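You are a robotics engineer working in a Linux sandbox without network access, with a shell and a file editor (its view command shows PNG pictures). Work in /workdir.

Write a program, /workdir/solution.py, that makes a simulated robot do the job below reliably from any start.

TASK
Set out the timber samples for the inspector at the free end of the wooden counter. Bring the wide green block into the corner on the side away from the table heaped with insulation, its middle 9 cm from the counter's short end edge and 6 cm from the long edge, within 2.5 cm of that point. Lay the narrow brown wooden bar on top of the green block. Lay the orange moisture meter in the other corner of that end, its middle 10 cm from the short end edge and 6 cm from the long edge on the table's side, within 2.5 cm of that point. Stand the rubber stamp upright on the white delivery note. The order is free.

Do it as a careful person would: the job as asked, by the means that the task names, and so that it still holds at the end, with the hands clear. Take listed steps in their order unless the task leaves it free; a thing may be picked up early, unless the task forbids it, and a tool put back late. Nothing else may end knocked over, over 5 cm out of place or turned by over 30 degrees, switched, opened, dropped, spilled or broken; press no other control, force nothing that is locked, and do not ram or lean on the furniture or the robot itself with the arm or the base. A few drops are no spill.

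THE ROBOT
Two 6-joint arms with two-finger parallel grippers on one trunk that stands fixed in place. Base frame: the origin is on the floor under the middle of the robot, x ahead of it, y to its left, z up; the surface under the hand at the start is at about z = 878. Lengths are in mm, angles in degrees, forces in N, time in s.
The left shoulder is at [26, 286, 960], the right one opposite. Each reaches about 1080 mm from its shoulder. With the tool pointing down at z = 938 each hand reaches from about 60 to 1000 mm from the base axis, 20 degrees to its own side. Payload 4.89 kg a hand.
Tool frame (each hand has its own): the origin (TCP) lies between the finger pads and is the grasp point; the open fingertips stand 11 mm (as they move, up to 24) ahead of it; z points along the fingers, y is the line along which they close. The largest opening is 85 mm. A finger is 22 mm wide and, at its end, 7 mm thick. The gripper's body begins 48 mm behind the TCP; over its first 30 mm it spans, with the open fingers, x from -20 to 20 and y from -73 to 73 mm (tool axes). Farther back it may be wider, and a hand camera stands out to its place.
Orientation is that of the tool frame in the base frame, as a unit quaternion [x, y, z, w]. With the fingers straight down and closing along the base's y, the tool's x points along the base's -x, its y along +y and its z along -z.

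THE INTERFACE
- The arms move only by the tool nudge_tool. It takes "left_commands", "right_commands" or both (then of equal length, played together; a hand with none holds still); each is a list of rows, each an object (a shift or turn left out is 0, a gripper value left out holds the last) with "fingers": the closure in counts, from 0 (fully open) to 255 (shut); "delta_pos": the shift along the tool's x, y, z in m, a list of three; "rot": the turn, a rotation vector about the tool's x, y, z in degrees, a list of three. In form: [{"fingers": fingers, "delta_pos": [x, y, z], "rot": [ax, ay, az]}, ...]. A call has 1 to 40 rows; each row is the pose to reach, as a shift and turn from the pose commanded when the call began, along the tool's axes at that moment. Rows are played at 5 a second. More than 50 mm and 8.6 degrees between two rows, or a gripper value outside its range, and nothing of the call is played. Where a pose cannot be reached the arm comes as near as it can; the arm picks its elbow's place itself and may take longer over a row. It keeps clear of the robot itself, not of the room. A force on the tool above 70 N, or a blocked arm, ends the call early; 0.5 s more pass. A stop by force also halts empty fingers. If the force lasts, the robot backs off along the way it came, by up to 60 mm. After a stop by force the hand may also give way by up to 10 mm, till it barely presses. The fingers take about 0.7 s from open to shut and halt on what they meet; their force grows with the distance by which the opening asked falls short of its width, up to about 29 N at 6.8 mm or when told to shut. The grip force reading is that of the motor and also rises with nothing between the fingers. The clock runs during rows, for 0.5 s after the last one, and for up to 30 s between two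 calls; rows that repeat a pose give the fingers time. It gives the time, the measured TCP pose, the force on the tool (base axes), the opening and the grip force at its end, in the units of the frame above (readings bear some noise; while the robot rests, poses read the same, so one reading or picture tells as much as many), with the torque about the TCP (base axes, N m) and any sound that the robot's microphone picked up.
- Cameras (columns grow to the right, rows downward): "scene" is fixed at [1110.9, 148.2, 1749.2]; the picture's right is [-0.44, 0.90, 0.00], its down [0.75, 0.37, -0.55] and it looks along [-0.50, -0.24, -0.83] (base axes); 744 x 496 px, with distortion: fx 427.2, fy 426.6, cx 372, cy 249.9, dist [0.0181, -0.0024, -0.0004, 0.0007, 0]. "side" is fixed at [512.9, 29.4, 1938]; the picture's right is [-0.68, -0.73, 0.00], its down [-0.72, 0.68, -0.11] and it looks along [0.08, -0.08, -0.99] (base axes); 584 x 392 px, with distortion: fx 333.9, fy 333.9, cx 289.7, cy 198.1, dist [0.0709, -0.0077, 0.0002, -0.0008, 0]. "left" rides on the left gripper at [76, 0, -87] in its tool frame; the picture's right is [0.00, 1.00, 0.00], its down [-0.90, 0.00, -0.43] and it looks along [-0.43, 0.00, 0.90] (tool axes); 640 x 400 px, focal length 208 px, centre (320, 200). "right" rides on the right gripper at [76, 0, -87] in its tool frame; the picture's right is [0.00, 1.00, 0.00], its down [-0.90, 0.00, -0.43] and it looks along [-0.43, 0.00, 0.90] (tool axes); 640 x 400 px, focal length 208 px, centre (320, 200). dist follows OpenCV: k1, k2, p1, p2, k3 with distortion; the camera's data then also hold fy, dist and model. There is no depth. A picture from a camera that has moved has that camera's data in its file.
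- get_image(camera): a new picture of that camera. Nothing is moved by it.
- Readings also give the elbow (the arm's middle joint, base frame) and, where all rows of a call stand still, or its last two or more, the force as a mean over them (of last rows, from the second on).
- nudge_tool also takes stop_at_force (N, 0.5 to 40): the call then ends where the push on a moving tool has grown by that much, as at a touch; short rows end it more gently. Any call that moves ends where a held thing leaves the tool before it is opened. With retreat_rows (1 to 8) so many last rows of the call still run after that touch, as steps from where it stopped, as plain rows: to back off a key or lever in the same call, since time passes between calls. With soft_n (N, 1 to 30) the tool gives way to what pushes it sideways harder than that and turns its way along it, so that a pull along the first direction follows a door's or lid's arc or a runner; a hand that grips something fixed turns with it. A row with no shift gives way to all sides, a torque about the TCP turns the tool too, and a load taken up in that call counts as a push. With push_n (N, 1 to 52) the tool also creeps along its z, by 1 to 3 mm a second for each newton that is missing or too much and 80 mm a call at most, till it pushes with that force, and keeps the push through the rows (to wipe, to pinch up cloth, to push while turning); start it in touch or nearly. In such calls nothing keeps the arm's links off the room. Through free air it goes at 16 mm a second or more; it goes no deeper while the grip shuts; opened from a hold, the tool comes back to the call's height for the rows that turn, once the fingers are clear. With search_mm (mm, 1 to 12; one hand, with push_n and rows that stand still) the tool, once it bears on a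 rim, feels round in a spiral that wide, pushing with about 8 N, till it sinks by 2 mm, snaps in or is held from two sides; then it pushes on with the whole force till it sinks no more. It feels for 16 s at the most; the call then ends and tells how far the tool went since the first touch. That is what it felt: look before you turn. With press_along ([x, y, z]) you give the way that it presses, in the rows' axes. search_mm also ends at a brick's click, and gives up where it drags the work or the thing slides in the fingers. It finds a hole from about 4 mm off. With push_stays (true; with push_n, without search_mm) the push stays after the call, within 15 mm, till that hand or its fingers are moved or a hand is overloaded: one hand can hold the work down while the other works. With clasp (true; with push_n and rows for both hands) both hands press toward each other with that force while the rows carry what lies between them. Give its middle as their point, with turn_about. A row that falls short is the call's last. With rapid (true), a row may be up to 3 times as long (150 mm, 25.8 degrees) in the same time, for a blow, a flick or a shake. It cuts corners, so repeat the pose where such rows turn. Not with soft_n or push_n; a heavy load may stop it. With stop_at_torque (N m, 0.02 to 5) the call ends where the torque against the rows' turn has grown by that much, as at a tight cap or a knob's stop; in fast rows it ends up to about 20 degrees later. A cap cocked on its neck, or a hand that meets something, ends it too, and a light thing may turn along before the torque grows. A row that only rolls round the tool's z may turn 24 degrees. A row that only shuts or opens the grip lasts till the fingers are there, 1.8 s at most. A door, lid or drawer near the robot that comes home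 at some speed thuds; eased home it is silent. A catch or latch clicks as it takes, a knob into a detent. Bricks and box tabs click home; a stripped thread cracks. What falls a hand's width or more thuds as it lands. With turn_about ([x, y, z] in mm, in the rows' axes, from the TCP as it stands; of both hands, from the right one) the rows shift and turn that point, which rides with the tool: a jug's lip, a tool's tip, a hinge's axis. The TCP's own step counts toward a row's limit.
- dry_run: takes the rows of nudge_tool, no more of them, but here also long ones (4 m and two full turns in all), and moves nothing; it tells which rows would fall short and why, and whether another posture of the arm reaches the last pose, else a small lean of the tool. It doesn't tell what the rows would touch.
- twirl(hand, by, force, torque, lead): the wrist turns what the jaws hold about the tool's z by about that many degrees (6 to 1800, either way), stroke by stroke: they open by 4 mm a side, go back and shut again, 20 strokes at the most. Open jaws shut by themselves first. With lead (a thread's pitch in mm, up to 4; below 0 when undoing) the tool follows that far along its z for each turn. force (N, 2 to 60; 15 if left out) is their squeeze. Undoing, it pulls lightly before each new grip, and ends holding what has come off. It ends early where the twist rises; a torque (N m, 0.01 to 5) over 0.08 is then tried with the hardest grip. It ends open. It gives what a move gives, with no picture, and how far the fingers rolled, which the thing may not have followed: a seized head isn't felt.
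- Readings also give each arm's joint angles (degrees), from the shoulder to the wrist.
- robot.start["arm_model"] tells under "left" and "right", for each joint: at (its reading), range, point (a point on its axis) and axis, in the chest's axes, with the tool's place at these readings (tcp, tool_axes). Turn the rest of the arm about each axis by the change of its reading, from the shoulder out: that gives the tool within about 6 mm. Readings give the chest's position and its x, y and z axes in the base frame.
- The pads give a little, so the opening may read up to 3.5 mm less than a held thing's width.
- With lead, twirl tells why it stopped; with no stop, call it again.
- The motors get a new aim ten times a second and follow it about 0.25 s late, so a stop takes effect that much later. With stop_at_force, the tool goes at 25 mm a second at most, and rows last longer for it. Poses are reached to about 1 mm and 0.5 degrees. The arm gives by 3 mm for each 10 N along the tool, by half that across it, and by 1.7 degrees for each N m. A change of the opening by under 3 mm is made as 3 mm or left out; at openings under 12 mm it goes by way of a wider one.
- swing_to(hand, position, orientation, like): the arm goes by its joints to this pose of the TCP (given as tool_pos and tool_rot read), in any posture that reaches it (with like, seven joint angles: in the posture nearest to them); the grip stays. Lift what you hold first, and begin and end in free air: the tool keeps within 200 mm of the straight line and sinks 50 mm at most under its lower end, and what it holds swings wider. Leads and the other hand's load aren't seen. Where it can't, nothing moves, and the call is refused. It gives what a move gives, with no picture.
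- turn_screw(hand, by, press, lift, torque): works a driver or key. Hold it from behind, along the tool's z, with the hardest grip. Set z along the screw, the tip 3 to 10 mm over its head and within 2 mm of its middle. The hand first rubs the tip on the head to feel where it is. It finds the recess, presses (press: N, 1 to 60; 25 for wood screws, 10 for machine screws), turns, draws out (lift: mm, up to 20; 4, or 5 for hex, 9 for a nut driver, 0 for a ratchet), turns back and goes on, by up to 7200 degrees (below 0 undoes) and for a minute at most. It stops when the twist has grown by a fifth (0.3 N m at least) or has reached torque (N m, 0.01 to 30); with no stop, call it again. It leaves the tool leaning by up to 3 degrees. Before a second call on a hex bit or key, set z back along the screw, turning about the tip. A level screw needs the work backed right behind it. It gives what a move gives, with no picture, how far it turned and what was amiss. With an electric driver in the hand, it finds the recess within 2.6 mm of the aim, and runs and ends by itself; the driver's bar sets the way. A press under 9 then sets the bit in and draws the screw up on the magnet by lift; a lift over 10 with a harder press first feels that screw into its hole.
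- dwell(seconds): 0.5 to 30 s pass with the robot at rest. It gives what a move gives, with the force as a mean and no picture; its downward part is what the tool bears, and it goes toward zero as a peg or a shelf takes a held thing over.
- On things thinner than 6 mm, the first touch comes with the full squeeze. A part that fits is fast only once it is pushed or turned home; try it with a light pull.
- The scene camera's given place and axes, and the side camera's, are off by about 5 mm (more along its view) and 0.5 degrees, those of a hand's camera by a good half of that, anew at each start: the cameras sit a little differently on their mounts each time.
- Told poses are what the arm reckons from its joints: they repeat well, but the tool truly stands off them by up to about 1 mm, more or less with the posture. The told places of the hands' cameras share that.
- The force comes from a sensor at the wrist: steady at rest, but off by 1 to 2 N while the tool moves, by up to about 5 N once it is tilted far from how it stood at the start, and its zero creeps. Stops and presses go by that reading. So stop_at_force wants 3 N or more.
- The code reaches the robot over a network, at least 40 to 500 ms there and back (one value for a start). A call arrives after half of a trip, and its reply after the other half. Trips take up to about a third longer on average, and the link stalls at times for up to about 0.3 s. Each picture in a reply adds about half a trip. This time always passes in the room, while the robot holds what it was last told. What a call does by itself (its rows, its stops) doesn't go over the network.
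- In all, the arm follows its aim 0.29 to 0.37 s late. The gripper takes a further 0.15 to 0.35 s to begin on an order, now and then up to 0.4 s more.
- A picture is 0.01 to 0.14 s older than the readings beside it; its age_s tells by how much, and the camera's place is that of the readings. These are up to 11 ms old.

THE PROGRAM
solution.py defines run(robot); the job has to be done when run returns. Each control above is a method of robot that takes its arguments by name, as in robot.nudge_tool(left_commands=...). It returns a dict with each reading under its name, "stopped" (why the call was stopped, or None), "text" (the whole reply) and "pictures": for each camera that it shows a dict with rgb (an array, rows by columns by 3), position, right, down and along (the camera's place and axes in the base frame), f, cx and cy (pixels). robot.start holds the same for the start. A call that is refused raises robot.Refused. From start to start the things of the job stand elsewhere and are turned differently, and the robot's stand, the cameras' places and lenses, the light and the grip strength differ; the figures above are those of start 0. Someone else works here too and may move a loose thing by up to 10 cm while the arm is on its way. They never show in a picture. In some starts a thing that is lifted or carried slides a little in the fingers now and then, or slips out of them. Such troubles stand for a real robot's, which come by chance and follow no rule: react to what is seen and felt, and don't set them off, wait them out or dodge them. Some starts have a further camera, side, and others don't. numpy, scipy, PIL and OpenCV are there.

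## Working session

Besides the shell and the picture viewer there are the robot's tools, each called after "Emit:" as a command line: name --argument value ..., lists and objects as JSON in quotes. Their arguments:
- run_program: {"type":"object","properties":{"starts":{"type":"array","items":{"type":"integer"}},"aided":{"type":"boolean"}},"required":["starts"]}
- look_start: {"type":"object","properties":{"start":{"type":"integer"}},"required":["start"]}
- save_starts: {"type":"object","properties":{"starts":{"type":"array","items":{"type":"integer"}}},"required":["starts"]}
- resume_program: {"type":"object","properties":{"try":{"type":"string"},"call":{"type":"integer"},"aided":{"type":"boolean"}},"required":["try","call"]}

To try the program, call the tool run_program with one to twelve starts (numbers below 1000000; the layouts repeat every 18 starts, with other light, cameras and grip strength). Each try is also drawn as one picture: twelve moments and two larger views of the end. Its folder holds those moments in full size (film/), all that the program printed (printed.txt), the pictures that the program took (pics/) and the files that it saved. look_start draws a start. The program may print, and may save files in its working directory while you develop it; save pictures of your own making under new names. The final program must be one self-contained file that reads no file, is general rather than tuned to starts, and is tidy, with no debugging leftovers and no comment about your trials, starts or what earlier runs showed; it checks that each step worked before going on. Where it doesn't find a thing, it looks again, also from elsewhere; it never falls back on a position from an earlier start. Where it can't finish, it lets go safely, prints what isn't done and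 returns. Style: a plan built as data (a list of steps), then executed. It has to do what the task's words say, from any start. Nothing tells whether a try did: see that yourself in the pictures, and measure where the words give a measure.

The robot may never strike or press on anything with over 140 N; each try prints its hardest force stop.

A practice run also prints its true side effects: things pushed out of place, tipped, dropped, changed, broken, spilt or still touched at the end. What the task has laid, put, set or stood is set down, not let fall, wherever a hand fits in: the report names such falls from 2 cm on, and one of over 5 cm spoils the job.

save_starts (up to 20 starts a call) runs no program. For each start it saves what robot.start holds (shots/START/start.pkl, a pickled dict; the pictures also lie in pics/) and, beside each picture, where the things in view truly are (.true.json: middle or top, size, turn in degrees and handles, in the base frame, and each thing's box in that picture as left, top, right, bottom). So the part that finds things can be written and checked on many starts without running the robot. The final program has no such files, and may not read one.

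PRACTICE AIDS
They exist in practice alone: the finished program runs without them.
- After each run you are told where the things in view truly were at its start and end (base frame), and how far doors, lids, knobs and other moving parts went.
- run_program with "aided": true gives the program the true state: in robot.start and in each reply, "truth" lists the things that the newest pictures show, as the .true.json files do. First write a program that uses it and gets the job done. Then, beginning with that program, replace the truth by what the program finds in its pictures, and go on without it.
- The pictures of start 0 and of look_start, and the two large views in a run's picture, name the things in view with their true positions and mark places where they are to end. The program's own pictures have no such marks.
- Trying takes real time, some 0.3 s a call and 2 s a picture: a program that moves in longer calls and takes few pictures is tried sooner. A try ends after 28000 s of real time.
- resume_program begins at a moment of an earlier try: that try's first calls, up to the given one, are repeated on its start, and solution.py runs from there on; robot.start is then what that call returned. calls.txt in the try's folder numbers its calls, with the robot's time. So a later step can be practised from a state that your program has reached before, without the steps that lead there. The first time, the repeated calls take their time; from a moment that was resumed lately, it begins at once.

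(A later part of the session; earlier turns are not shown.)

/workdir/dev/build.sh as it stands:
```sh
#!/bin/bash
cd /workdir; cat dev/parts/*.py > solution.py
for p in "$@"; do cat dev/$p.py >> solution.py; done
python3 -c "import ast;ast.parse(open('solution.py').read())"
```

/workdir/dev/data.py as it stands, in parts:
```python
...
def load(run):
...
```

```bash
cd /workdir && dev/build.sh && awk 'length>100' solution.py; tail -5 solution.py
```

```text
    undone = [step for step in PLAN if not job.is_done(step, 1.0)]
    for step in undone:
        print(f"Not done: {step.text} ({reasons.get(step, 'it is not in its place')}).")
    if not undone:
        print("Everything was seen in its place.")
```

Emit:
run_program --starts '[100,101,102,103,104,105,106,107,108,109,110,111]'

```text
start 100: the program ran to its end; ended at 501 s after 326 calls; force stops 0; side effects: none; picture: runs/015_start100/film.png
truly, at the start (base frame, mm): moisture meter middle [888.0, 220.0, 892.0], turned 0.0 degrees; counter frame middle [687.0, 703.0, 439.0], turned -90.0 degrees; rubber stamp middle [424.0, -102.0, 917.0], turned 111.0 degrees; delivery note middle [720.0, -40.0, 878.0], its own corners [[531.0, 40.0, 878.0], [627.0, -223.0, 878.0], [909.0, -120.0, 878.0], [813.0, 143.0, 878.0]], 100% lying open; treated block middle [420.0, 65.0, 897.0], turned -90.0 degrees; rough cleat middle [666.0, 224.0, 897.0], turned -39.0 degrees; flooring plank middle [490.0, 680.0, 955.0], turned -83.0 degrees; flooring plank middle [500.0, 635.0, 927.0], turned -83.0 degrees; flooring plank middle [510.0, 675.0, 941.0], turned -85.0 degrees; flooring plank middle [460.0, 980.0, 899.0], turned -87.0 degrees; flooring plank middle [440.0, 1000.0, 913.0],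 turned -87.0 degrees; flooring plank middle [450.0, 995.0, 885.0], turned -87.0 degrees
truly, at the end (base frame, mm): moisture meter middle [963.0, -148.0, 892.0], turned 165.0 degrees; counter frame middle [687.0, 703.0, 439.0], turned -90.0 degrees; rubber stamp middle [721.0, -40.0, 917.0], turned 111.0 degrees; delivery note middle [720.0, -40.0, 878.0], its own corners [[531.0, 40.0, 878.0], [627.0, -223.0, 878.0], [909.0, -121.0, 878.0], [813.0, 143.0, 878.0]], 100% lying open; treated block middle [409.0, -161.0, 897.0], turned -90.0 degrees; rough cleat middle [409.0, -164.0, 935.0], turned 90.0 degrees; flooring plank middle [490.0, 680.0, 955.0], turned -83.0 degrees; flooring plank middle [510.0, 675.0, 941.0], turned -85.0 degrees; flooring plank middle [500.0, 635.0, 927.0], turned -83.0 degrees; flooring plank middle [460.0, 980.0, 899.0], turned -87.0 degrees; flooring plank middle [440.0, 1000.0, 913.0], turned -87.0 degrees; flooring plank middle [450.0, 995.0, 885.0], turned -87.0 degrees
truly, parts that move: moisture meter power switch turns from 0 (shut) to 50 (open) degrees: -0 at the start, -0 to -0 on the way, -0 at the end
Moving the block: something is not where it was expected; looking again.
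Everything was seen in its place.

start 101: the program ran to its end; ended at 346 s after 221 calls; force stops 0; side effects: none; picture: runs/015_start101/film.png
truly, at the start (base frame, mm): moisture meter middle [890.0, 528.0, 892.0], turned 0.0 degrees; counter frame middle [587.0, 754.0, 439.0], turned -90.0 degrees; rubber stamp middle [302.0, 49.0, 917.0], turned -131.0 degrees; delivery note middle [620.0, 10.0, 878.0], its own corners [[431.0, 90.0, 878.0], [527.0, -173.0, 878.0], [809.0, -70.0, 878.0], [713.0, 193.0, 878.0]], 100% lying open; treated block middle [290.0, 318.0, 897.0], turned -90.0 degrees; rough cleat middle [640.0, 280.0, 897.0], turned -64.0 degrees; flooring plank middle [400.0, 685.0, 927.0], turned -83.0 degrees; flooring plank middle [410.0, 725.0, 941.0], turned -85.0 degrees; flooring plank middle [390.0, 730.0, 955.0], turned -83.0 degrees
truly, at the end (base frame, mm): moisture meter middle [861.0, -97.0, 892.0], turned 16.0 degrees; counter frame middle [587.0, 754.0, 439.0], turned -90.0 degrees; rubber stamp middle [621.0, 12.0, 917.0], turned -136.0 degrees; delivery note middle [620.0, 10.0, 878.0], its own corners [[431.0, 90.0, 878.0], [527.0, -173.0, 878.0], [809.0, -70.0, 878.0], [713.0, 193.0, 878.0]], 100% lying open; treated block middle [308.0, -114.0, 897.0], turned -90.0 degrees; rough cleat middle [307.0, -115.0, 935.0], turned -90.0 degrees; flooring plank middle [390.0, 730.0, 955.0], turned -83.0 degrees; flooring plank middle [410.0, 725.0, 941.0], turned -85.0 degrees; flooring plank middle [400.0, 685.0, 927.0], turned -83.0 degrees; flooring plank middle [360.0, 1030.0, 899.0], turned -87.0 degrees
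truly, parts that move: moisture meter power switch turns from 0 (shut) to 50 (open) degrees: -0 at the start, -0 to -0 on the way, -0 at the end
Everything was seen in its place.

start 102: the program ran to its end; ended at 381 s after 248 calls; force stops 0; side effects: none; picture: runs/015_start102/film.png
truly, at the start (base frame, mm): moisture meter middle [883.0, 314.0, 892.0], turned 0.0 degrees; counter frame middle [687.0, 603.0, 439.0], turned -90.0 degrees; rubber stamp middle [493.0, -15.0, 917.0], turned 77.0 degrees; delivery note middle [720.0, -140.0, 878.0], its own corners [[531.0, -60.0, 878.0], [627.0, -323.0, 878.0], [909.0, -220.0, 878.0], [813.0, 43.0, 878.0]], 100% lying open; treated block middle [399.0, -193.0, 897.0], turned -90.0 degrees; rough cleat middle [685.0, 187.0, 897.0], turned 2.0 degrees; flooring plank middle [490.0, 580.0, 955.0], turned -83.0 degrees; flooring plank middle [510.0, 575.0, 941.0], turned -85.0 degrees; flooring plank middle [500.0, 535.0, 927.0], turned -83.0 degrees; flooring plank middle [460.0, 880.0, 899.0], turned -87.0 degrees; flooring plank middle [440.0, 900.0, 913.0], turned -87.0 degrees
truly, at the end (base frame, mm): moisture meter middle [961.0, -252.0, 892.0], turned -30.0 degrees; counter frame middle [687.0, 603.0, 439.0], turned -90.0 degrees; rubber stamp middle [723.0, -139.0, 917.0], turned 69.0 degrees; delivery note middle [720.0, -140.0, 878.0], its own corners [[531.0, -60.0, 878.0], [627.0, -323.0, 878.0], [909.0, -220.0, 878.0], [813.0, 43.0, 878.0]], 100% lying open; treated block middle [408.0, -259.0, 897.0], turned -91.0 degrees; rough cleat middle [407.0, -259.0, 935.0], turned 89.0 degrees; flooring plank middle [490.0, 580.0, 955.0], turned -83.0 degrees; flooring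 plank middle [510.0, 575.0, 941.0], turned -85.0 degrees; flooring plank middle [500.0, 535.0, 927.0], turned -83.0 degrees; flooring plank middle [440.0, 900.0, 913.0], turned -87.0 degrees; flooring plank middle [460.0, 880.0, 899.0], turned -87.0 degrees
truly, parts that move: moisture meter power switch turns from 0 (shut) to 50 (open) degrees: -0 at the start, -0 to -0 on the way, -0 at the end
Everything was seen in its place.

start 103: the program ran to its end; ended at 498 s after 263 calls; force stops 0; side effects: none; picture: runs/015_start103/film.png
truly, at the start (base frame, mm): moisture meter middle [971.0, 300.0, 892.0], turned 0.0 degrees; counter frame middle [687.0, 653.0, 439.0], turned -90.0 degrees; rubber stamp middle [434.0, 47.0, 917.0], turned 166.0 degrees; delivery note middle [720.0, -90.0, 878.0], its own corners [[531.0, -10.0, 878.0], [627.0, -273.0, 878.0], [909.0, -170.0, 878.0], [813.0, 93.0, 878.0]], 100% lying open; treated block middle [446.0, 207.0, 897.0], turned -90.0 degrees; rough cleat middle [870.0, 168.0, 897.0], turned 61.0 degrees; flooring plank middle [500.0, 585.0, 927.0], turned -83.0 degrees; flooring plank middle [490.0, 630.0, 955.0], turned -83.0 degrees; flooring plank middle [510.0, 625.0, 941.0], turned -85.0 degrees
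truly, at the end (base frame, mm): moisture meter middle [962.0, -198.0, 892.0], turned 165.0 degrees; counter frame middle [687.0, 653.0, 439.0], turned -90.0 degrees; rubber stamp middle [722.0, -88.0, 917.0], turned 171.0 degrees; delivery note middle [720.0, -90.0, 878.0], its own corners [[531.0, -10.0, 878.0], [627.0, -273.0, 878.0], [909.0, -170.0, 878.0], [813.0, 93.0, 878.0]], 100% lying open; treated block middle [411.0, -209.0, 897.0], turned -90.0 degrees; rough cleat middle [410.0, -211.0, 935.0], turned 90.0 degrees; flooring plank middle [490.0, 630.0, 955.0], turned -83.0 degrees; flooring plank middle [510.0, 625.0, 941.0], turned -85.0 degrees; flooring plank middle [500.0, 585.0, 927.0], turned -83.0 degrees; flooring plank middle [460.0, 930.0, 899.0], turned -87.0 degrees; flooring plank middle [440.0, 950.0, 913.0], turned -87.0 degrees; flooring plank middle [450.0, 945.0, 885.0], turned -87.0 degrees
truly, parts that move: moisture meter power switch turns from 0 (shut) to 50 (open) degrees: -0 at the start, -0 to -0 on the way, -0 at the end
Moving the meter: something is not where it was expected; looking again.
Everything was seen in its place.

start 104: the program ran to its end; ended at 464 s after 323 calls; force stops 0; side effects: none; picture: runs/015_start104/film.png
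truly, at the start (base frame, mm): moisture meter middle [990.0, 383.0, 892.0], turned 0.0 degrees; counter frame middle [687.0, 653.0, 439.0], turned -90.0 degrees; rubber stamp middle [468.0, -270.0, 917.0], turned 167.0 degrees; delivery note middle [720.0, -90.0, 878.0], its own corners [[531.0, -10.0, 878.0], [627.0, -273.0, 878.0], [909.0, -170.0, 878.0], [813.0, 93.0, 878.0]], 100% lying open; treated block middle [438.0, 204.0, 897.0], turned -90.0 degrees; rough cleat middle [738.0, 177.0, 897.0], turned 90.0 degrees; flooring plank middle [490.0, 630.0, 955.0], turned -83.0 degrees; flooring plank middle [510.0, 625.0, 941.0], turned -85.0 degrees; flooring plank middle [500.0, 585.0, 927.0], turned -83.0 degrees; flooring plank middle [460.0, 930.0, 899.0], turned -87.0 degrees; flooring plank middle [440.0, 950.0, 913.0], turned -87.0 degrees
truly, at the end (base frame, mm): moisture meter middle [962.0, -200.0, 892.0], turned 165.0 degrees; counter frame middle [687.0, 653.0, 439.0], turned -90.0 degrees; rubber stamp middle [719.0, -90.0, 917.0], turned 163.0 degrees; delivery note middle [720.0, -91.0, 878.0], its own corners [[539.0, 7.0, 878.0], [610.0, -264.0, 878.0], [901.0, -188.0, 878.0], [829.0, 83.0, 878.0]], 100% lying open; treated block middle [410.0, -211.0, 897.0], turned -90.0 degrees; rough cleat middle [410.0, -212.0, 935.0], turned 91.0 degrees; flooring plank middle [490.0, 630.0, 955.0], turned -83.0 degrees; flooring plank middle [510.0, 625.0, 941.0], turned -85.0 degrees; flooring plank middle [500.0, 585.0, 927.0], turned -83.0 degrees; flooring plank middle [460.0, 930.0, 899.0], turned -87.0 degrees; flooring plank middle [440.0, 950.0, 913.0], turned -87.0 degrees
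truly, parts that move: moisture meter power switch turns from 0 (shut) to 50 (open) degrees: -0 at the start, -0 to -0 on the way, -0 at the end
Moving the bar: it slides in the jaws; looking again.
Moving the bar: it slides in the jaws; looking again.
Moving the bar: it slides in the jaws; looking again.
Moving the meter: it slides in the jaws; looking again.
Everything was seen in its place.

start 105: the program ran to its end; ended at 645 s after 356 calls; force stops 0; side effects: none; picture: runs/015_start105/film.png
truly, at the start (base frame, mm): moisture meter middle [841.0, 169.0, 892.0], turned 0.0 degrees; counter frame middle [637.0, 653.0, 439.0], turned -90.0 degrees; rubber stamp middle [422.0, -86.0, 917.0], turned -132.0 degrees; delivery note middle [670.0, -90.0, 878.0], its own corners [[481.0, -10.0, 878.0], [577.0, -273.0, 878.0], [859.0, -170.0, 878.0], [763.0, 93.0, 878.0]], 100% lying open; treated block middle [434.0, 75.0, 897.0], turned -90.0 degrees; rough cleat middle [683.0, 260.0, 897.0], turned 49.0 degrees; moisture meter power switch middle [841.0, 128.0, 922.0], turned to -0.0 degrees (shut 0.0, open 50.0)
truly, at the end (base frame, mm): moisture meter middle [914.0, -203.0, 892.0], turned 0.0 degrees; counter frame middle [637.0, 653.0, 439.0], turned -90.0 degrees; rubber stamp middle [671.0, -92.0, 917.0], turned -132.0 degrees; delivery note middle [670.0, -91.0, 878.0], its own corners [[484.0, -6.0, 878.0], [572.0, -271.0, 878.0], [857.0, -176.0, 878.0], [768.0, 89.0, 878.0]], 100% lying open; treated block middle [359.0, -211.0, 897.0], turned -90.0 degrees; rough cleat middle [360.0, -212.0, 935.0], turned 90.0 degrees; flooring plank middle [440.0, 630.0, 955.0], turned -83.0 degrees; flooring plank middle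 [460.0, 625.0, 941.0], turned -85.0 degrees; flooring plank middle [450.0, 585.0, 927.0], turned -83.0 degrees; flooring plank middle [410.0, 930.0, 899.0], turned -87.0 degrees; flooring plank middle [390.0, 950.0, 913.0], turned -87.0 degrees
truly, parts that move: moisture meter power switch turns from 0 (shut) to 50 (open) degrees: -0 at the start, -0 to -0 on the way, -0 at the end
Moving the stamp: something is not where it was expected; looking again.
Moving the bar: it slides in the jaws; looking again.
Moving the bar: it slides in the jaws; looking again.
Moving the bar: it slides in the jaws; looking again.
Moving the bar: it slides in the jaws; looking again.
Moving the bar: it slides in the jaws; looking again.
Moving the bar: it slides in the jaws; looking again.
Everything was seen in its place.

start 106: the program ran to its end; ended at 325 s after 209 calls; force stops 0; side effects: none; picture: runs/015_start106/film.png
truly, at the start (base frame, mm): moisture meter middle [805.0, 175.0, 892.0], turned 0.0 degrees; counter frame middle [637.0, 553.0, 439.0], turned -90.0 degrees; rubber stamp middle [325.0, -192.0, 917.0], turned 108.0 degrees; delivery note middle [670.0, -190.0, 878.0], its own corners [[481.0, -110.0, 878.0], [577.0, -373.0, 878.0], [859.0, -270.0, 878.0], [763.0, -7.0, 878.0]], 100% lying open; treated block middle [343.0, 2.0, 897.0], turned -90.0 degrees; rough cleat middle [677.0, 69.0, 897.0], turned 129.0 degrees; moisture meter power switch middle [805.0, 134.0, 922.0], turned to -0.0 degrees (shut 0.0, open 50.0)
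truly, at the end (base frame, mm): moisture meter middle [912.0, -301.0, 892.0], turned 0.0 degrees; counter frame middle [637.0, 553.0, 439.0], turned -90.0 degrees; rubber stamp middle [670.0, -189.0, 917.0], turned 107.0 degrees; delivery note middle [670.0, -190.0, 878.0], its own corners [[481.0, -110.0, 878.0], [577.0, -373.0, 878.0], [859.0, -270.0, 878.0], [763.0, -7.0, 878.0]], 100% lying open; treated block middle [356.0, -311.0, 897.0], turned -90.0 degrees; rough cleat middle [357.0, -311.0, 935.0], turned -90.0 degrees; flooring plank middle [440.0, 530.0, 955.0], turned -83.0 degrees; flooring plank middle [460.0, 525.0, 941.0], turned -85.0 degrees; flooring plank middle [390.0, 850.0, 913.0], turned -87.0 degrees; flooring plank middle [410.0, 830.0, 899.0], turned -87.0 degrees; flooring plank middle [450.0, 485.0, 927.0], turned -83.0 degrees
truly, parts that move: moisture meter power switch turns from 0 (shut) to 50 (open) degrees: -0 at the start, -0 to -0 on the way, -0 at the end
Everything was seen in its place.

start 107: the program ran to its end; ended at 568 s after 338 calls; force stops 0; side effects: spec sheet was pushed out of place; picture: runs/015_start107/film.png
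truly, at the start (base frame, mm): moisture meter middle [705.0, 415.0, 892.0], turned 0.0 degrees; counter frame middle [637.0, 753.0, 439.0], turned -90.0 degrees; rubber stamp middle [417.0, -3.0, 917.0], turned 127.0 degrees; delivery note middle [670.0, 10.0, 878.0], its own corners [[481.0, 90.0, 878.0], [577.0, -173.0, 878.0], [859.0, -70.0, 878.0], [763.0, 193.0, 878.0]], 100% lying open; treated block middle [347.0, 315.0, 897.0], turned -90.0 degrees; rough cleat middle [628.0, 294.0, 897.0], turned 104.0 degrees; moisture meter power switch middle [705.0, 375.0, 922.0], turned to -0.0 degrees (shut 0.0, open 50.0); flooring plank middle [450.0, 685.0, 927.0], turned -83.0 degrees; flooring plank middle [460.0, 725.0, 941.0], turned -85.0 degrees; flooring plank middle [440.0, 730.0, 955.0], turned -83.0 degrees
truly, at the end (base frame, mm): moisture meter middle [912.0, -101.0, 892.0], turned 15.0 degrees; counter frame middle [637.0, 753.0, 439.0], turned -90.0 degrees; rubber stamp middle [698.0, -49.0, 917.0], turned 167.0 degrees; delivery note middle [697.0, -51.0, 879.0], its own corners [[512.0, -138.0, 878.0], [772.0, -242.0, 877.0], [883.0, 36.0, 878.0], [623.0, 140.0, 878.0]], 100% lying open; treated block middle [359.0, -111.0, 897.0], turned -90.0 degrees; rough cleat middle [358.0, -113.0, 935.0], turned 90.0 degrees; flooring plank middle [440.0, 730.0, 955.0], turned -83.0 degrees; flooring plank middle [460.0, 725.0, 941.0], turned -85.0 degrees; flooring plank middle [450.0, 685.0, 927.0], turned -83.0 degrees; flooring plank middle [410.0, 1030.0, 899.0], turned -87.0 degrees
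truly, parts that move: moisture meter power switch turns from 0 (shut) to 50 (open) degrees: -0 at the start, -0 to -0 on the way, -0 at the end
Moving the meter: something is not where it was expected; looking again.
Moving the meter: it slides in the jaws; looking again.
Moving the bar: something else has moved; looking again.
Moving the bar: something is not where it was expected; looking again.
Moving the bar: something is not where it was expected; looking again.
Moving the bar: it slides in the jaws; looking again.
Everything was seen in its place.

start 108: the program ran to its end; ended at 420 s after 221 calls; force stops 0; side effects: none; picture: runs/015_start108/film.png
truly, at the start (base frame, mm): moisture meter middle [968.0, 109.0, 892.0], turned 0.0 degrees; counter frame middle [687.0, 703.0, 439.0], turned -90.0 degrees; rubber stamp middle [475.0, -222.0, 917.0], turned 43.0 degrees; delivery note middle [720.0, -40.0, 878.0], its own corners [[531.0, 40.0, 878.0], [627.0, -223.0, 878.0], [909.0, -120.0, 878.0], [813.0, 143.0, 878.0]], 100% lying open; treated block middle [404.0, 17.0, 897.0], turned -90.0 degrees; rough cleat middle [860.0, 232.0, 897.0], turned -10.0 degrees
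truly, at the end (base frame, mm): moisture meter middle [963.0, -150.0, 892.0], turned 165.0 degrees; counter frame middle [687.0, 703.0, 439.0], turned -90.0 degrees; rubber stamp middle [719.0, -41.0, 917.0], turned 49.0 degrees; delivery note middle [720.0, -40.0, 878.0], its own corners [[531.0, 40.0, 878.0], [627.0, -223.0, 878.0], [909.0, -120.0, 878.0], [813.0, 143.0, 878.0]], 100% lying open; treated block middle [403.0, -159.0, 897.0], turned -90.0 degrees; rough cleat middle [403.0, -161.0, 935.0], turned -91.0 degrees; flooring plank middle [490.0, 680.0, 955.0], turned -83.0 degrees; flooring plank middle [510.0, 675.0, 941.0], turned -85.0 degrees; flooring plank middle [500.0, 635.0, 927.0], turned -83.0 degrees; flooring plank middle [460.0, 980.0, 899.0], turned -87.0 degrees; flooring plank middle [440.0, 1000.0, 913.0], turned -87.0 degrees
truly, parts that move: moisture meter power switch turns from 0 (shut) to 50 (open) degrees: -0 at the start, -0 to -0 on the way, -0 at the end
Everything was seen in its place.

start 109: the program ran to its end; ended at 707 s after 427 calls; force stops 0; side effects: none; picture: runs/015_start109/film.png
truly, at the start (base frame, mm): moisture meter middle [811.0, 114.0, 892.0], turned 0.0 degrees; counter frame middle [687.0, 553.0, 439.0], turned -90.0 degrees; rubber stamp middle [445.0, -319.0, 917.0], turned 96.0 degrees; delivery note middle [720.0, -190.0, 878.0], its own corners [[531.0, -110.0, 878.0], [627.0, -373.0, 878.0], [909.0, -270.0, 878.0], [813.0, -7.0, 878.0]], 100% lying open; treated block middle [470.0, 21.0, 897.0], turned -90.0 degrees; rough cleat middle [649.0, 150.0, 897.0], turned -42.0 degrees; moisture meter power switch middle [811.0, 74.0, 922.0], turned to -0.0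 degrees (shut 0.0, open 50.0); flooring plank middle [500.0, 485.0, 927.0], turned -83.0 degrees; flooring plank middle [510.0, 525.0, 941.0], turned -85.0 degrees; flooring plank middle [490.0, 530.0, 955.0], turned -83.0 degrees
truly, at the end (base frame, mm): moisture meter middle [963.0, -299.0, 892.0], turned -15.0 degrees; counter frame middle [687.0, 553.0, 439.0], turned -90.0 degrees; rubber stamp middle [721.0, -191.0, 917.0], turned 92.0 degrees; delivery note middle [720.0, -191.0, 878.0], its own corners [[535.0, -102.0, 878.0], [618.0, -370.0, 878.0], [905.0, -280.0, 878.0], [821.0, -13.0, 878.0]], 100% lying open; treated block middle [409.0, -311.0, 897.0], turned -90.0 degrees; rough cleat middle [410.0, -312.0, 935.0], turned 90.0 degrees; flooring plank middle [490.0, 530.0, 955.0], turned -83.0 degrees; flooring plank middle [510.0, 525.0, 941.0], turned -85.0 degrees; flooring plank middle [440.0, 850.0, 913.0], turned -87.0 degrees; flooring plank middle [460.0, 830.0, 899.0], turned -87.0 degrees; flooring plank middle [500.0, 485.0, 927.0], turned -83.0 degrees
truly, parts that move: moisture meter power switch turns from 0 (shut) to 50 (open) degrees: -0 at the start, -0 to -0 on the way, -0 at the end
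Moving the meter: it slides in the jaws; looking again.
Moving the bar: it slides in the jaws; looking again.
Moving the bar: it slipped out; looking again.
Moving the bar: it slipped out; looking again.
Moving the bar: it slides in the jaws; looking again.
Moving the bar: it slipped out; looking again.
Everything was seen in its place.

start 110: the program ran to its end; ended at 346 s after 208 calls; force stops 0; side effects: none; picture: runs/015_start110/film.png
truly, at the start (base frame, mm): moisture meter middle [846.0, 119.0, 892.0], turned 0.0 degrees; counter frame middle [587.0, 754.0, 439.0], turned -90.0 degrees; rubber stamp middle [276.0, 69.0, 917.0], turned 91.0 degrees; delivery note middle [620.0, 10.0, 878.0], its own corners [[431.0, 90.0, 878.0], [527.0, -173.0, 878.0], [809.0, -70.0, 878.0], [713.0, 193.0, 878.0]], 100% lying open; treated block middle [300.0, 325.0, 897.0], turned -90.0 degrees; rough cleat middle [741.0, 312.0, 897.0], turned 93.0 degrees; flooring plank middle [400.0, 685.0, 927.0], turned -83.0 degrees; flooring plank middle [410.0, 725.0, 941.0], turned -85.0 degrees; flooring plank middle [390.0, 730.0, 955.0], turned -83.0 degrees; moisture meter power switch middle [846.0, 79.0, 922.0], turned to -0.0 degrees (shut 0.0, open 50.0)
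truly, at the end (base frame, mm): moisture meter middle [865.0, -98.0, 892.0], turned 2.0 degrees; counter frame middle [587.0, 754.0, 439.0], turned -90.0 degrees; rubber stamp middle [620.0, 11.0, 917.0], turned 97.0 degrees; delivery note middle [620.0, 10.0, 878.0], its own corners [[431.0, 90.0, 878.0], [527.0, -173.0, 878.0], [809.0, -70.0, 878.0], [713.0, 193.0, 878.0]], 100% lying open; treated block middle [311.0, -114.0, 897.0], turned -89.0 degrees; rough cleat middle [312.0, -114.0, 935.0], turned 91.0 degrees; flooring plank middle [390.0, 730.0, 955.0], turned -83.0 degrees; flooring plank middle [410.0, 725.0, 941.0], turned -85.0 degrees; flooring plank middle [400.0, 685.0, 927.0], turned -83.0 degrees; flooring plank middle [360.0, 1030.0, 899.0], turned -87.0 degrees
truly, parts that move: moisture meter power switch turns from 0 (shut) to 50 (open) degrees: -0 at the start, -0 to -0 on the way, -0 at the end
Everything was seen in its place.

start 111: the program ran to its end; ended at 486 s after 323 calls; force stops 0; side effects: none; picture: runs/015_start111/film.png
truly, at the start (base frame, mm): moisture meter middle [901.0, 172.0, 892.0], turned 0.0 degrees; counter frame middle [637.0, 753.0, 439.0], turned -90.0 degrees; rubber stamp middle [321.0, 142.0, 917.0], turned 72.0 degrees; delivery note middle [670.0, 10.0, 878.0], its own corners [[481.0, 90.0, 878.0], [577.0, -173.0, 878.0], [859.0, -70.0, 878.0], [763.0, 193.0, 878.0]], 100% lying open; treated block middle [613.0, 288.0, 897.0], turned -90.0 degrees; rough cleat middle [827.0, 309.0, 897.0], turned -162.0 degrees; flooring plank middle [450.0, 685.0, 927.0], turned -83.0 degrees; flooring plank middle [460.0, 725.0, 941.0], turned -85.0 degrees; flooring plank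 middle [440.0, 730.0, 955.0], turned -83.0 degrees
truly, at the end (base frame, mm): moisture meter middle [911.0, -103.0, 892.0], turned 15.0 degrees; counter frame middle [637.0, 753.0, 439.0], turned -90.0 degrees; rubber stamp middle [658.0, 12.0, 917.0], turned 70.0 degrees; delivery note middle [670.0, 10.0, 878.0], its own corners [[481.0, 90.0, 878.0], [577.0, -173.0, 878.0], [859.0, -70.0, 878.0], [763.0, 193.0, 878.0]], 100% lying open; treated block middle [359.0, -111.0, 897.0], turned -90.0 degrees; rough cleat middle [360.0, -110.0, 935.0], turned -91.0 degrees; flooring plank middle [440.0, 730.0, 955.0], turned -83.0 degrees; flooring plank middle [460.0, 725.0, 941.0], turned -85.0 degrees; flooring plank middle [450.0, 685.0, 927.0], turned -83.0 degrees; flooring plank middle [410.0, 1030.0, 899.0], turned -87.0 degrees
truly, parts that move: moisture meter power switch turns from 0 (shut) to 50 (open) degrees: -0 at the start, -0 to -0 on the way, -0 at the end
Moving the stamp: it slides in the jaws; looking again.
Moving the bar: it slides in the jaws; looking again.
Moving the bar: it slides in the jaws; looking again.
Moving the bar: it slides in the jaws; looking again.
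Moving the bar: it slides in the jaws; looking again.
Everything was seen in its place.
```

```bash
cd /workdir; cp solution.py dev/solution_015.py; ls runs/015_start107 runs/015_start107/film; sed -n '1,3p' runs/015_start107/calls.txt | cut -c1-250; ls runs/015_start107/pics | wc -l
```

```text
runs/015_start107:
calls.txt
film
film.png
pics
printed.txt
solution.py

runs/015_start107/film:
00_0s.png
01_59s.png
02_75s.png
03_98s.png
04_131s.png
05_170s.png
06_206s.png
07_256s.png
08_328s.png
09_409s.png
10_479s.png
11_568s.png
1 3.0 s nudge_tool
2 5.2 s nudge_tool
3 5.4 s get_image
292
```

View /workdir/runs/015_start107/film.png

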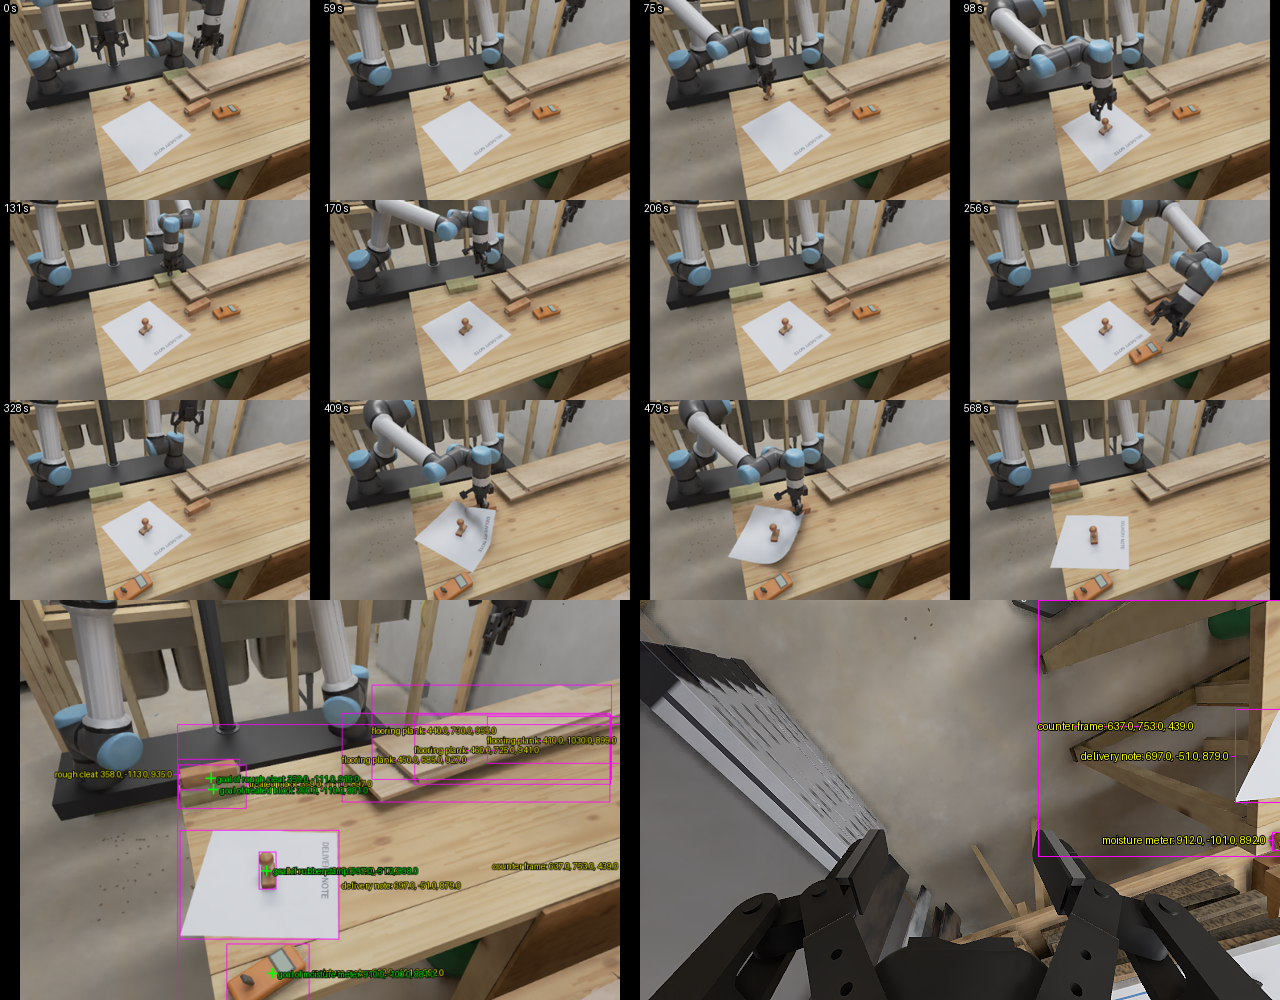

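```bash
cd /workdir && cat dev/mont.py; awk '$2>325 && $2<420' runs/015_start107/calls.txt | tr '\n' ';' | sed 's/nudge_tool/n/g; s/get_image/I/g'; echo; ls runs/015_start107/pics | grep png | sed -n '85,125p' | tr '\n' ' '; cat runs/015_start107/pics/$(ls runs/015_start107/pics | grep json | sed -n 100p)
```

```text
import sys
from PIL import Image, ImageDraw
def mont(files,out,cols,w,labels=None):
    ims=[Image.open(f).convert('RGB') if isinstance(f,str) else Image.fromarray(f) for f in files]
    h=max(int(i.height*w/i.width) for i in ims)
    rows=(len(ims)+cols-1)//cols
    M=Image.new('RGB',(cols*w,rows*h))
    for k,i in enumerate(ims):
        M.paste(i.resize((w,int(i.height*w/i.width)),Image.LANCZOS),((k%cols)*w,(k//cols)*h))
        ImageDraw.Draw(M).text(((k%cols)*w+3,(k//cols)*h+3),str(labels[k] if labels else files[k] if isinstance(files[k],str) else k),fill=(255,0,0))
    M.save(out)
if __name__=='__main__':
    mont(sys.argv[4:],sys.argv[1],int(sys.argv[2]),int(sys.argv[3]))
189 327.7 s n;190 327.9 s I;191 331.3 s n;192 331.5 s I;193 347.1 s n;194 347.2 s I;195 350.3 s n;196 352.9 s n;197 353.1 s I;198 356.1 s n;199 356.2 s I;200 358.2 s n;201 360.1 s n;202 360.2 s I;203 362.5 s n;204 362.6 s I;205 364.9 s n;206 365.1 s I;207 367.0 s n;208 367.2 s I;209 369.0 s n;210 370.6 s n;211 373.0 s n;212 373.1 s I;213 378.1 s n;214 384.4 s n;215 385.4 s n;216 385.6 s I;217 388.2 s n;218 390.5 s n;219 390.7 s I;220 393.6 s n;221 393.8 s I;222 396.6 s n;223 396.8 s I;224 399.4 s n;225 399.6 s I;226 401.5 s n;227 401.7 s I;228 403.0 s n;229 403.2 s I;230 404.5 s n;231 404.7 s I;232 406.0 s n;233 406.2 s I;234 407.5 s n;235 407.7 s I;236 409.0 s n;237 409.2 s I;238 410.8 s n;239 410.9 s I;240 413.7 s n;241 415.9 s n;242 417.9 s n;243 419.9 s n;
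220_left.png 222_left.png 225_left.png 228_left.png 230_left.png 233_left.png 235_left.png 237_left.png 240_left.png 244_left.png 248_right.png 252_right.png 254_right.png 256_right.png 258_right.png 260_right.png 262_right.png 264_right.png 266_right.png 268_right.png 271_right.png 273_right.png 278_right.png 280_right.png 283_right.png 285_right.png 288_right.png 290_right.png 294_right.png 295_right.png 298_right.png 300_right.png 302_right.png 305_right.png 309_right.png 310_right.png 313_right.png 315_right.png 317_right.png 320_right.png 322_right.png {"position": [664.2, 141.6, 1011.6], "right": [-0.9708, -0.2398, 0.0041], "down": [-0.2148, 0.8771, 0.4297], "along": [-0.1066, 0.4164, -0.9029], "f": 207.6, "cx": 320.0, "cy": 200.0, "age_s": 0.065}
```

```bash
cd /workdir && ls runs/015_start107/pics | grep png | tr '\n' ' ' | cut -c1-3000 | tail -c 1500; cd runs/015_start107/pics; python3 - <<'E'
import json,glob
for f in sorted(glob.glob('*.json')):
    n=int(f[:3])
    if 215<n<300: print(f,json.load(open(f))['position'],end='; ')
E
```

```text
left.png 094_left.png 097_left.png 099_left.png 104_left.png 109_right.png 112_right.png 115_right.png 117_right.png 119_right.png 122_right.png 124_right.png 128_right.png 132_left.png 134_left.png 136_left.png 139_left.png 141_left.png 143_left.png 145_left.png 148_left.png 150_left.png 152_left.png 154_left.png 156_left.png 158_left.png 161_left.png 163_left.png 165_left.png 167_left.png 169_left.png 171_left.png 176_left.png 178_left.png 180_left.png 183_left.png 185_left.png 187_left.png 189_left.png 191_left.png 193_left.png 196_left.png 198_left.png 200_left.png 202_left.png 204_left.png 209_left.png 214_right.png 216_right.png 220_left.png 222_left.png 225_left.png 228_left.png 230_left.png 233_left.png 235_left.png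 237_left.png 240_left.png 244_left.png 248_right.png 252_right.png 254_right.png 256_right.png 258_right.png 260_right.png 262_right.png 264_right.png 266_right.png 268_right.png 271_right.png 273_right.png 278_right.png 280_right.png 283_right.png 285_right.png 288_right.png 290_right.png 294_right.png 295_right.png 298_right.png 300_right.png 302_right.png 305_right.png 309_right.png 310_right.png 313_right.png 315_right.png 317_right.png 320_right.png 322_right.png 324_right.png 329_right.png 331_right.png 334_right.png 336_right.png 338_right.png 341_right.png 343_right.png 345_right.png 347_right.png 349_right.png 351_right.png 353_right.png 355_right.png 357_right.png 359_right.png 365_right.png 368_right.png 370_right.png 373_left.png 375_left.png 
216_right.json [373.5, -120.2, 1291.2]; 220_left.json [357.3, 321.2, 1290.7]; 222_left.json [736.7, 365.9, 1285.9]; 225_left.json [553.6, 276.8, 1087.2]; 228_left.json [553.9, 276.1, 1053.7]; 230_left.json [551.7, 276.6, 1026.5]; 233_left.json [558.2, 257.2, 1026.4]; 235_left.json [562.0, 237.5, 1026.5]; 237_left.json [566.4, 217.1, 1026.4]; 240_left.json [571.3, 199.4, 1026.3]; 244_left.json [571.4, 197.8, 1088.7]; 248_right.json [665.4, 140.2, 1082.2]; 252_right.json [665.4, 140.6, 1053.8]; 254_right.json [664.7, 141.4, 1025.3]; 256_right.json [664.7, 141.4, 996.5]; 258_right.json [664.5, 141.3, 996.9]; 260_right.json [664.2, 141.6, 1011.6]; 262_right.json [654.9, 121.8, 1011.8]; 264_right.json [640.7, 101.4, 1012.3]; 266_right.json [625.4, 79.1, 1011.8]; 268_right.json [613.5, 56.4, 1012.0]; 271_right.json [599.9, 34.9, 1012.6]; 273_right.json [584.2, 10.9, 1011.3]; 278_right.json [583.8, 10.9, 1082.4]; 280_right.json [584.4, 14.5, 1081.4]; 283_right.json [584.5, 14.6, 1053.9]; 285_right.json [584.4, 14.1, 1023.9];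 288_right.json [583.9, 14.2, 997.3]; 290_right.json [583.9, 14.1, 997.5]; 294_right.json [584.1, 14.5, 1081.3]; 295_right.json [584.1, 14.5, 1081.4]; 298_right.json [583.8, 14.5, 1054.0]; 
```

```bash
cd /workdir/runs/015_start107/pics && python3 /workdir/dev/mont.py /workdir/dev/m1.png 3 520 240_left.png 244_left.png 248_right.png 254_right.png 256_right.png 258_right.png 260_right.png 262_right.png 264_right.png 266_right.png 268_right.png 273_right.png
```

```text
(no output)
```

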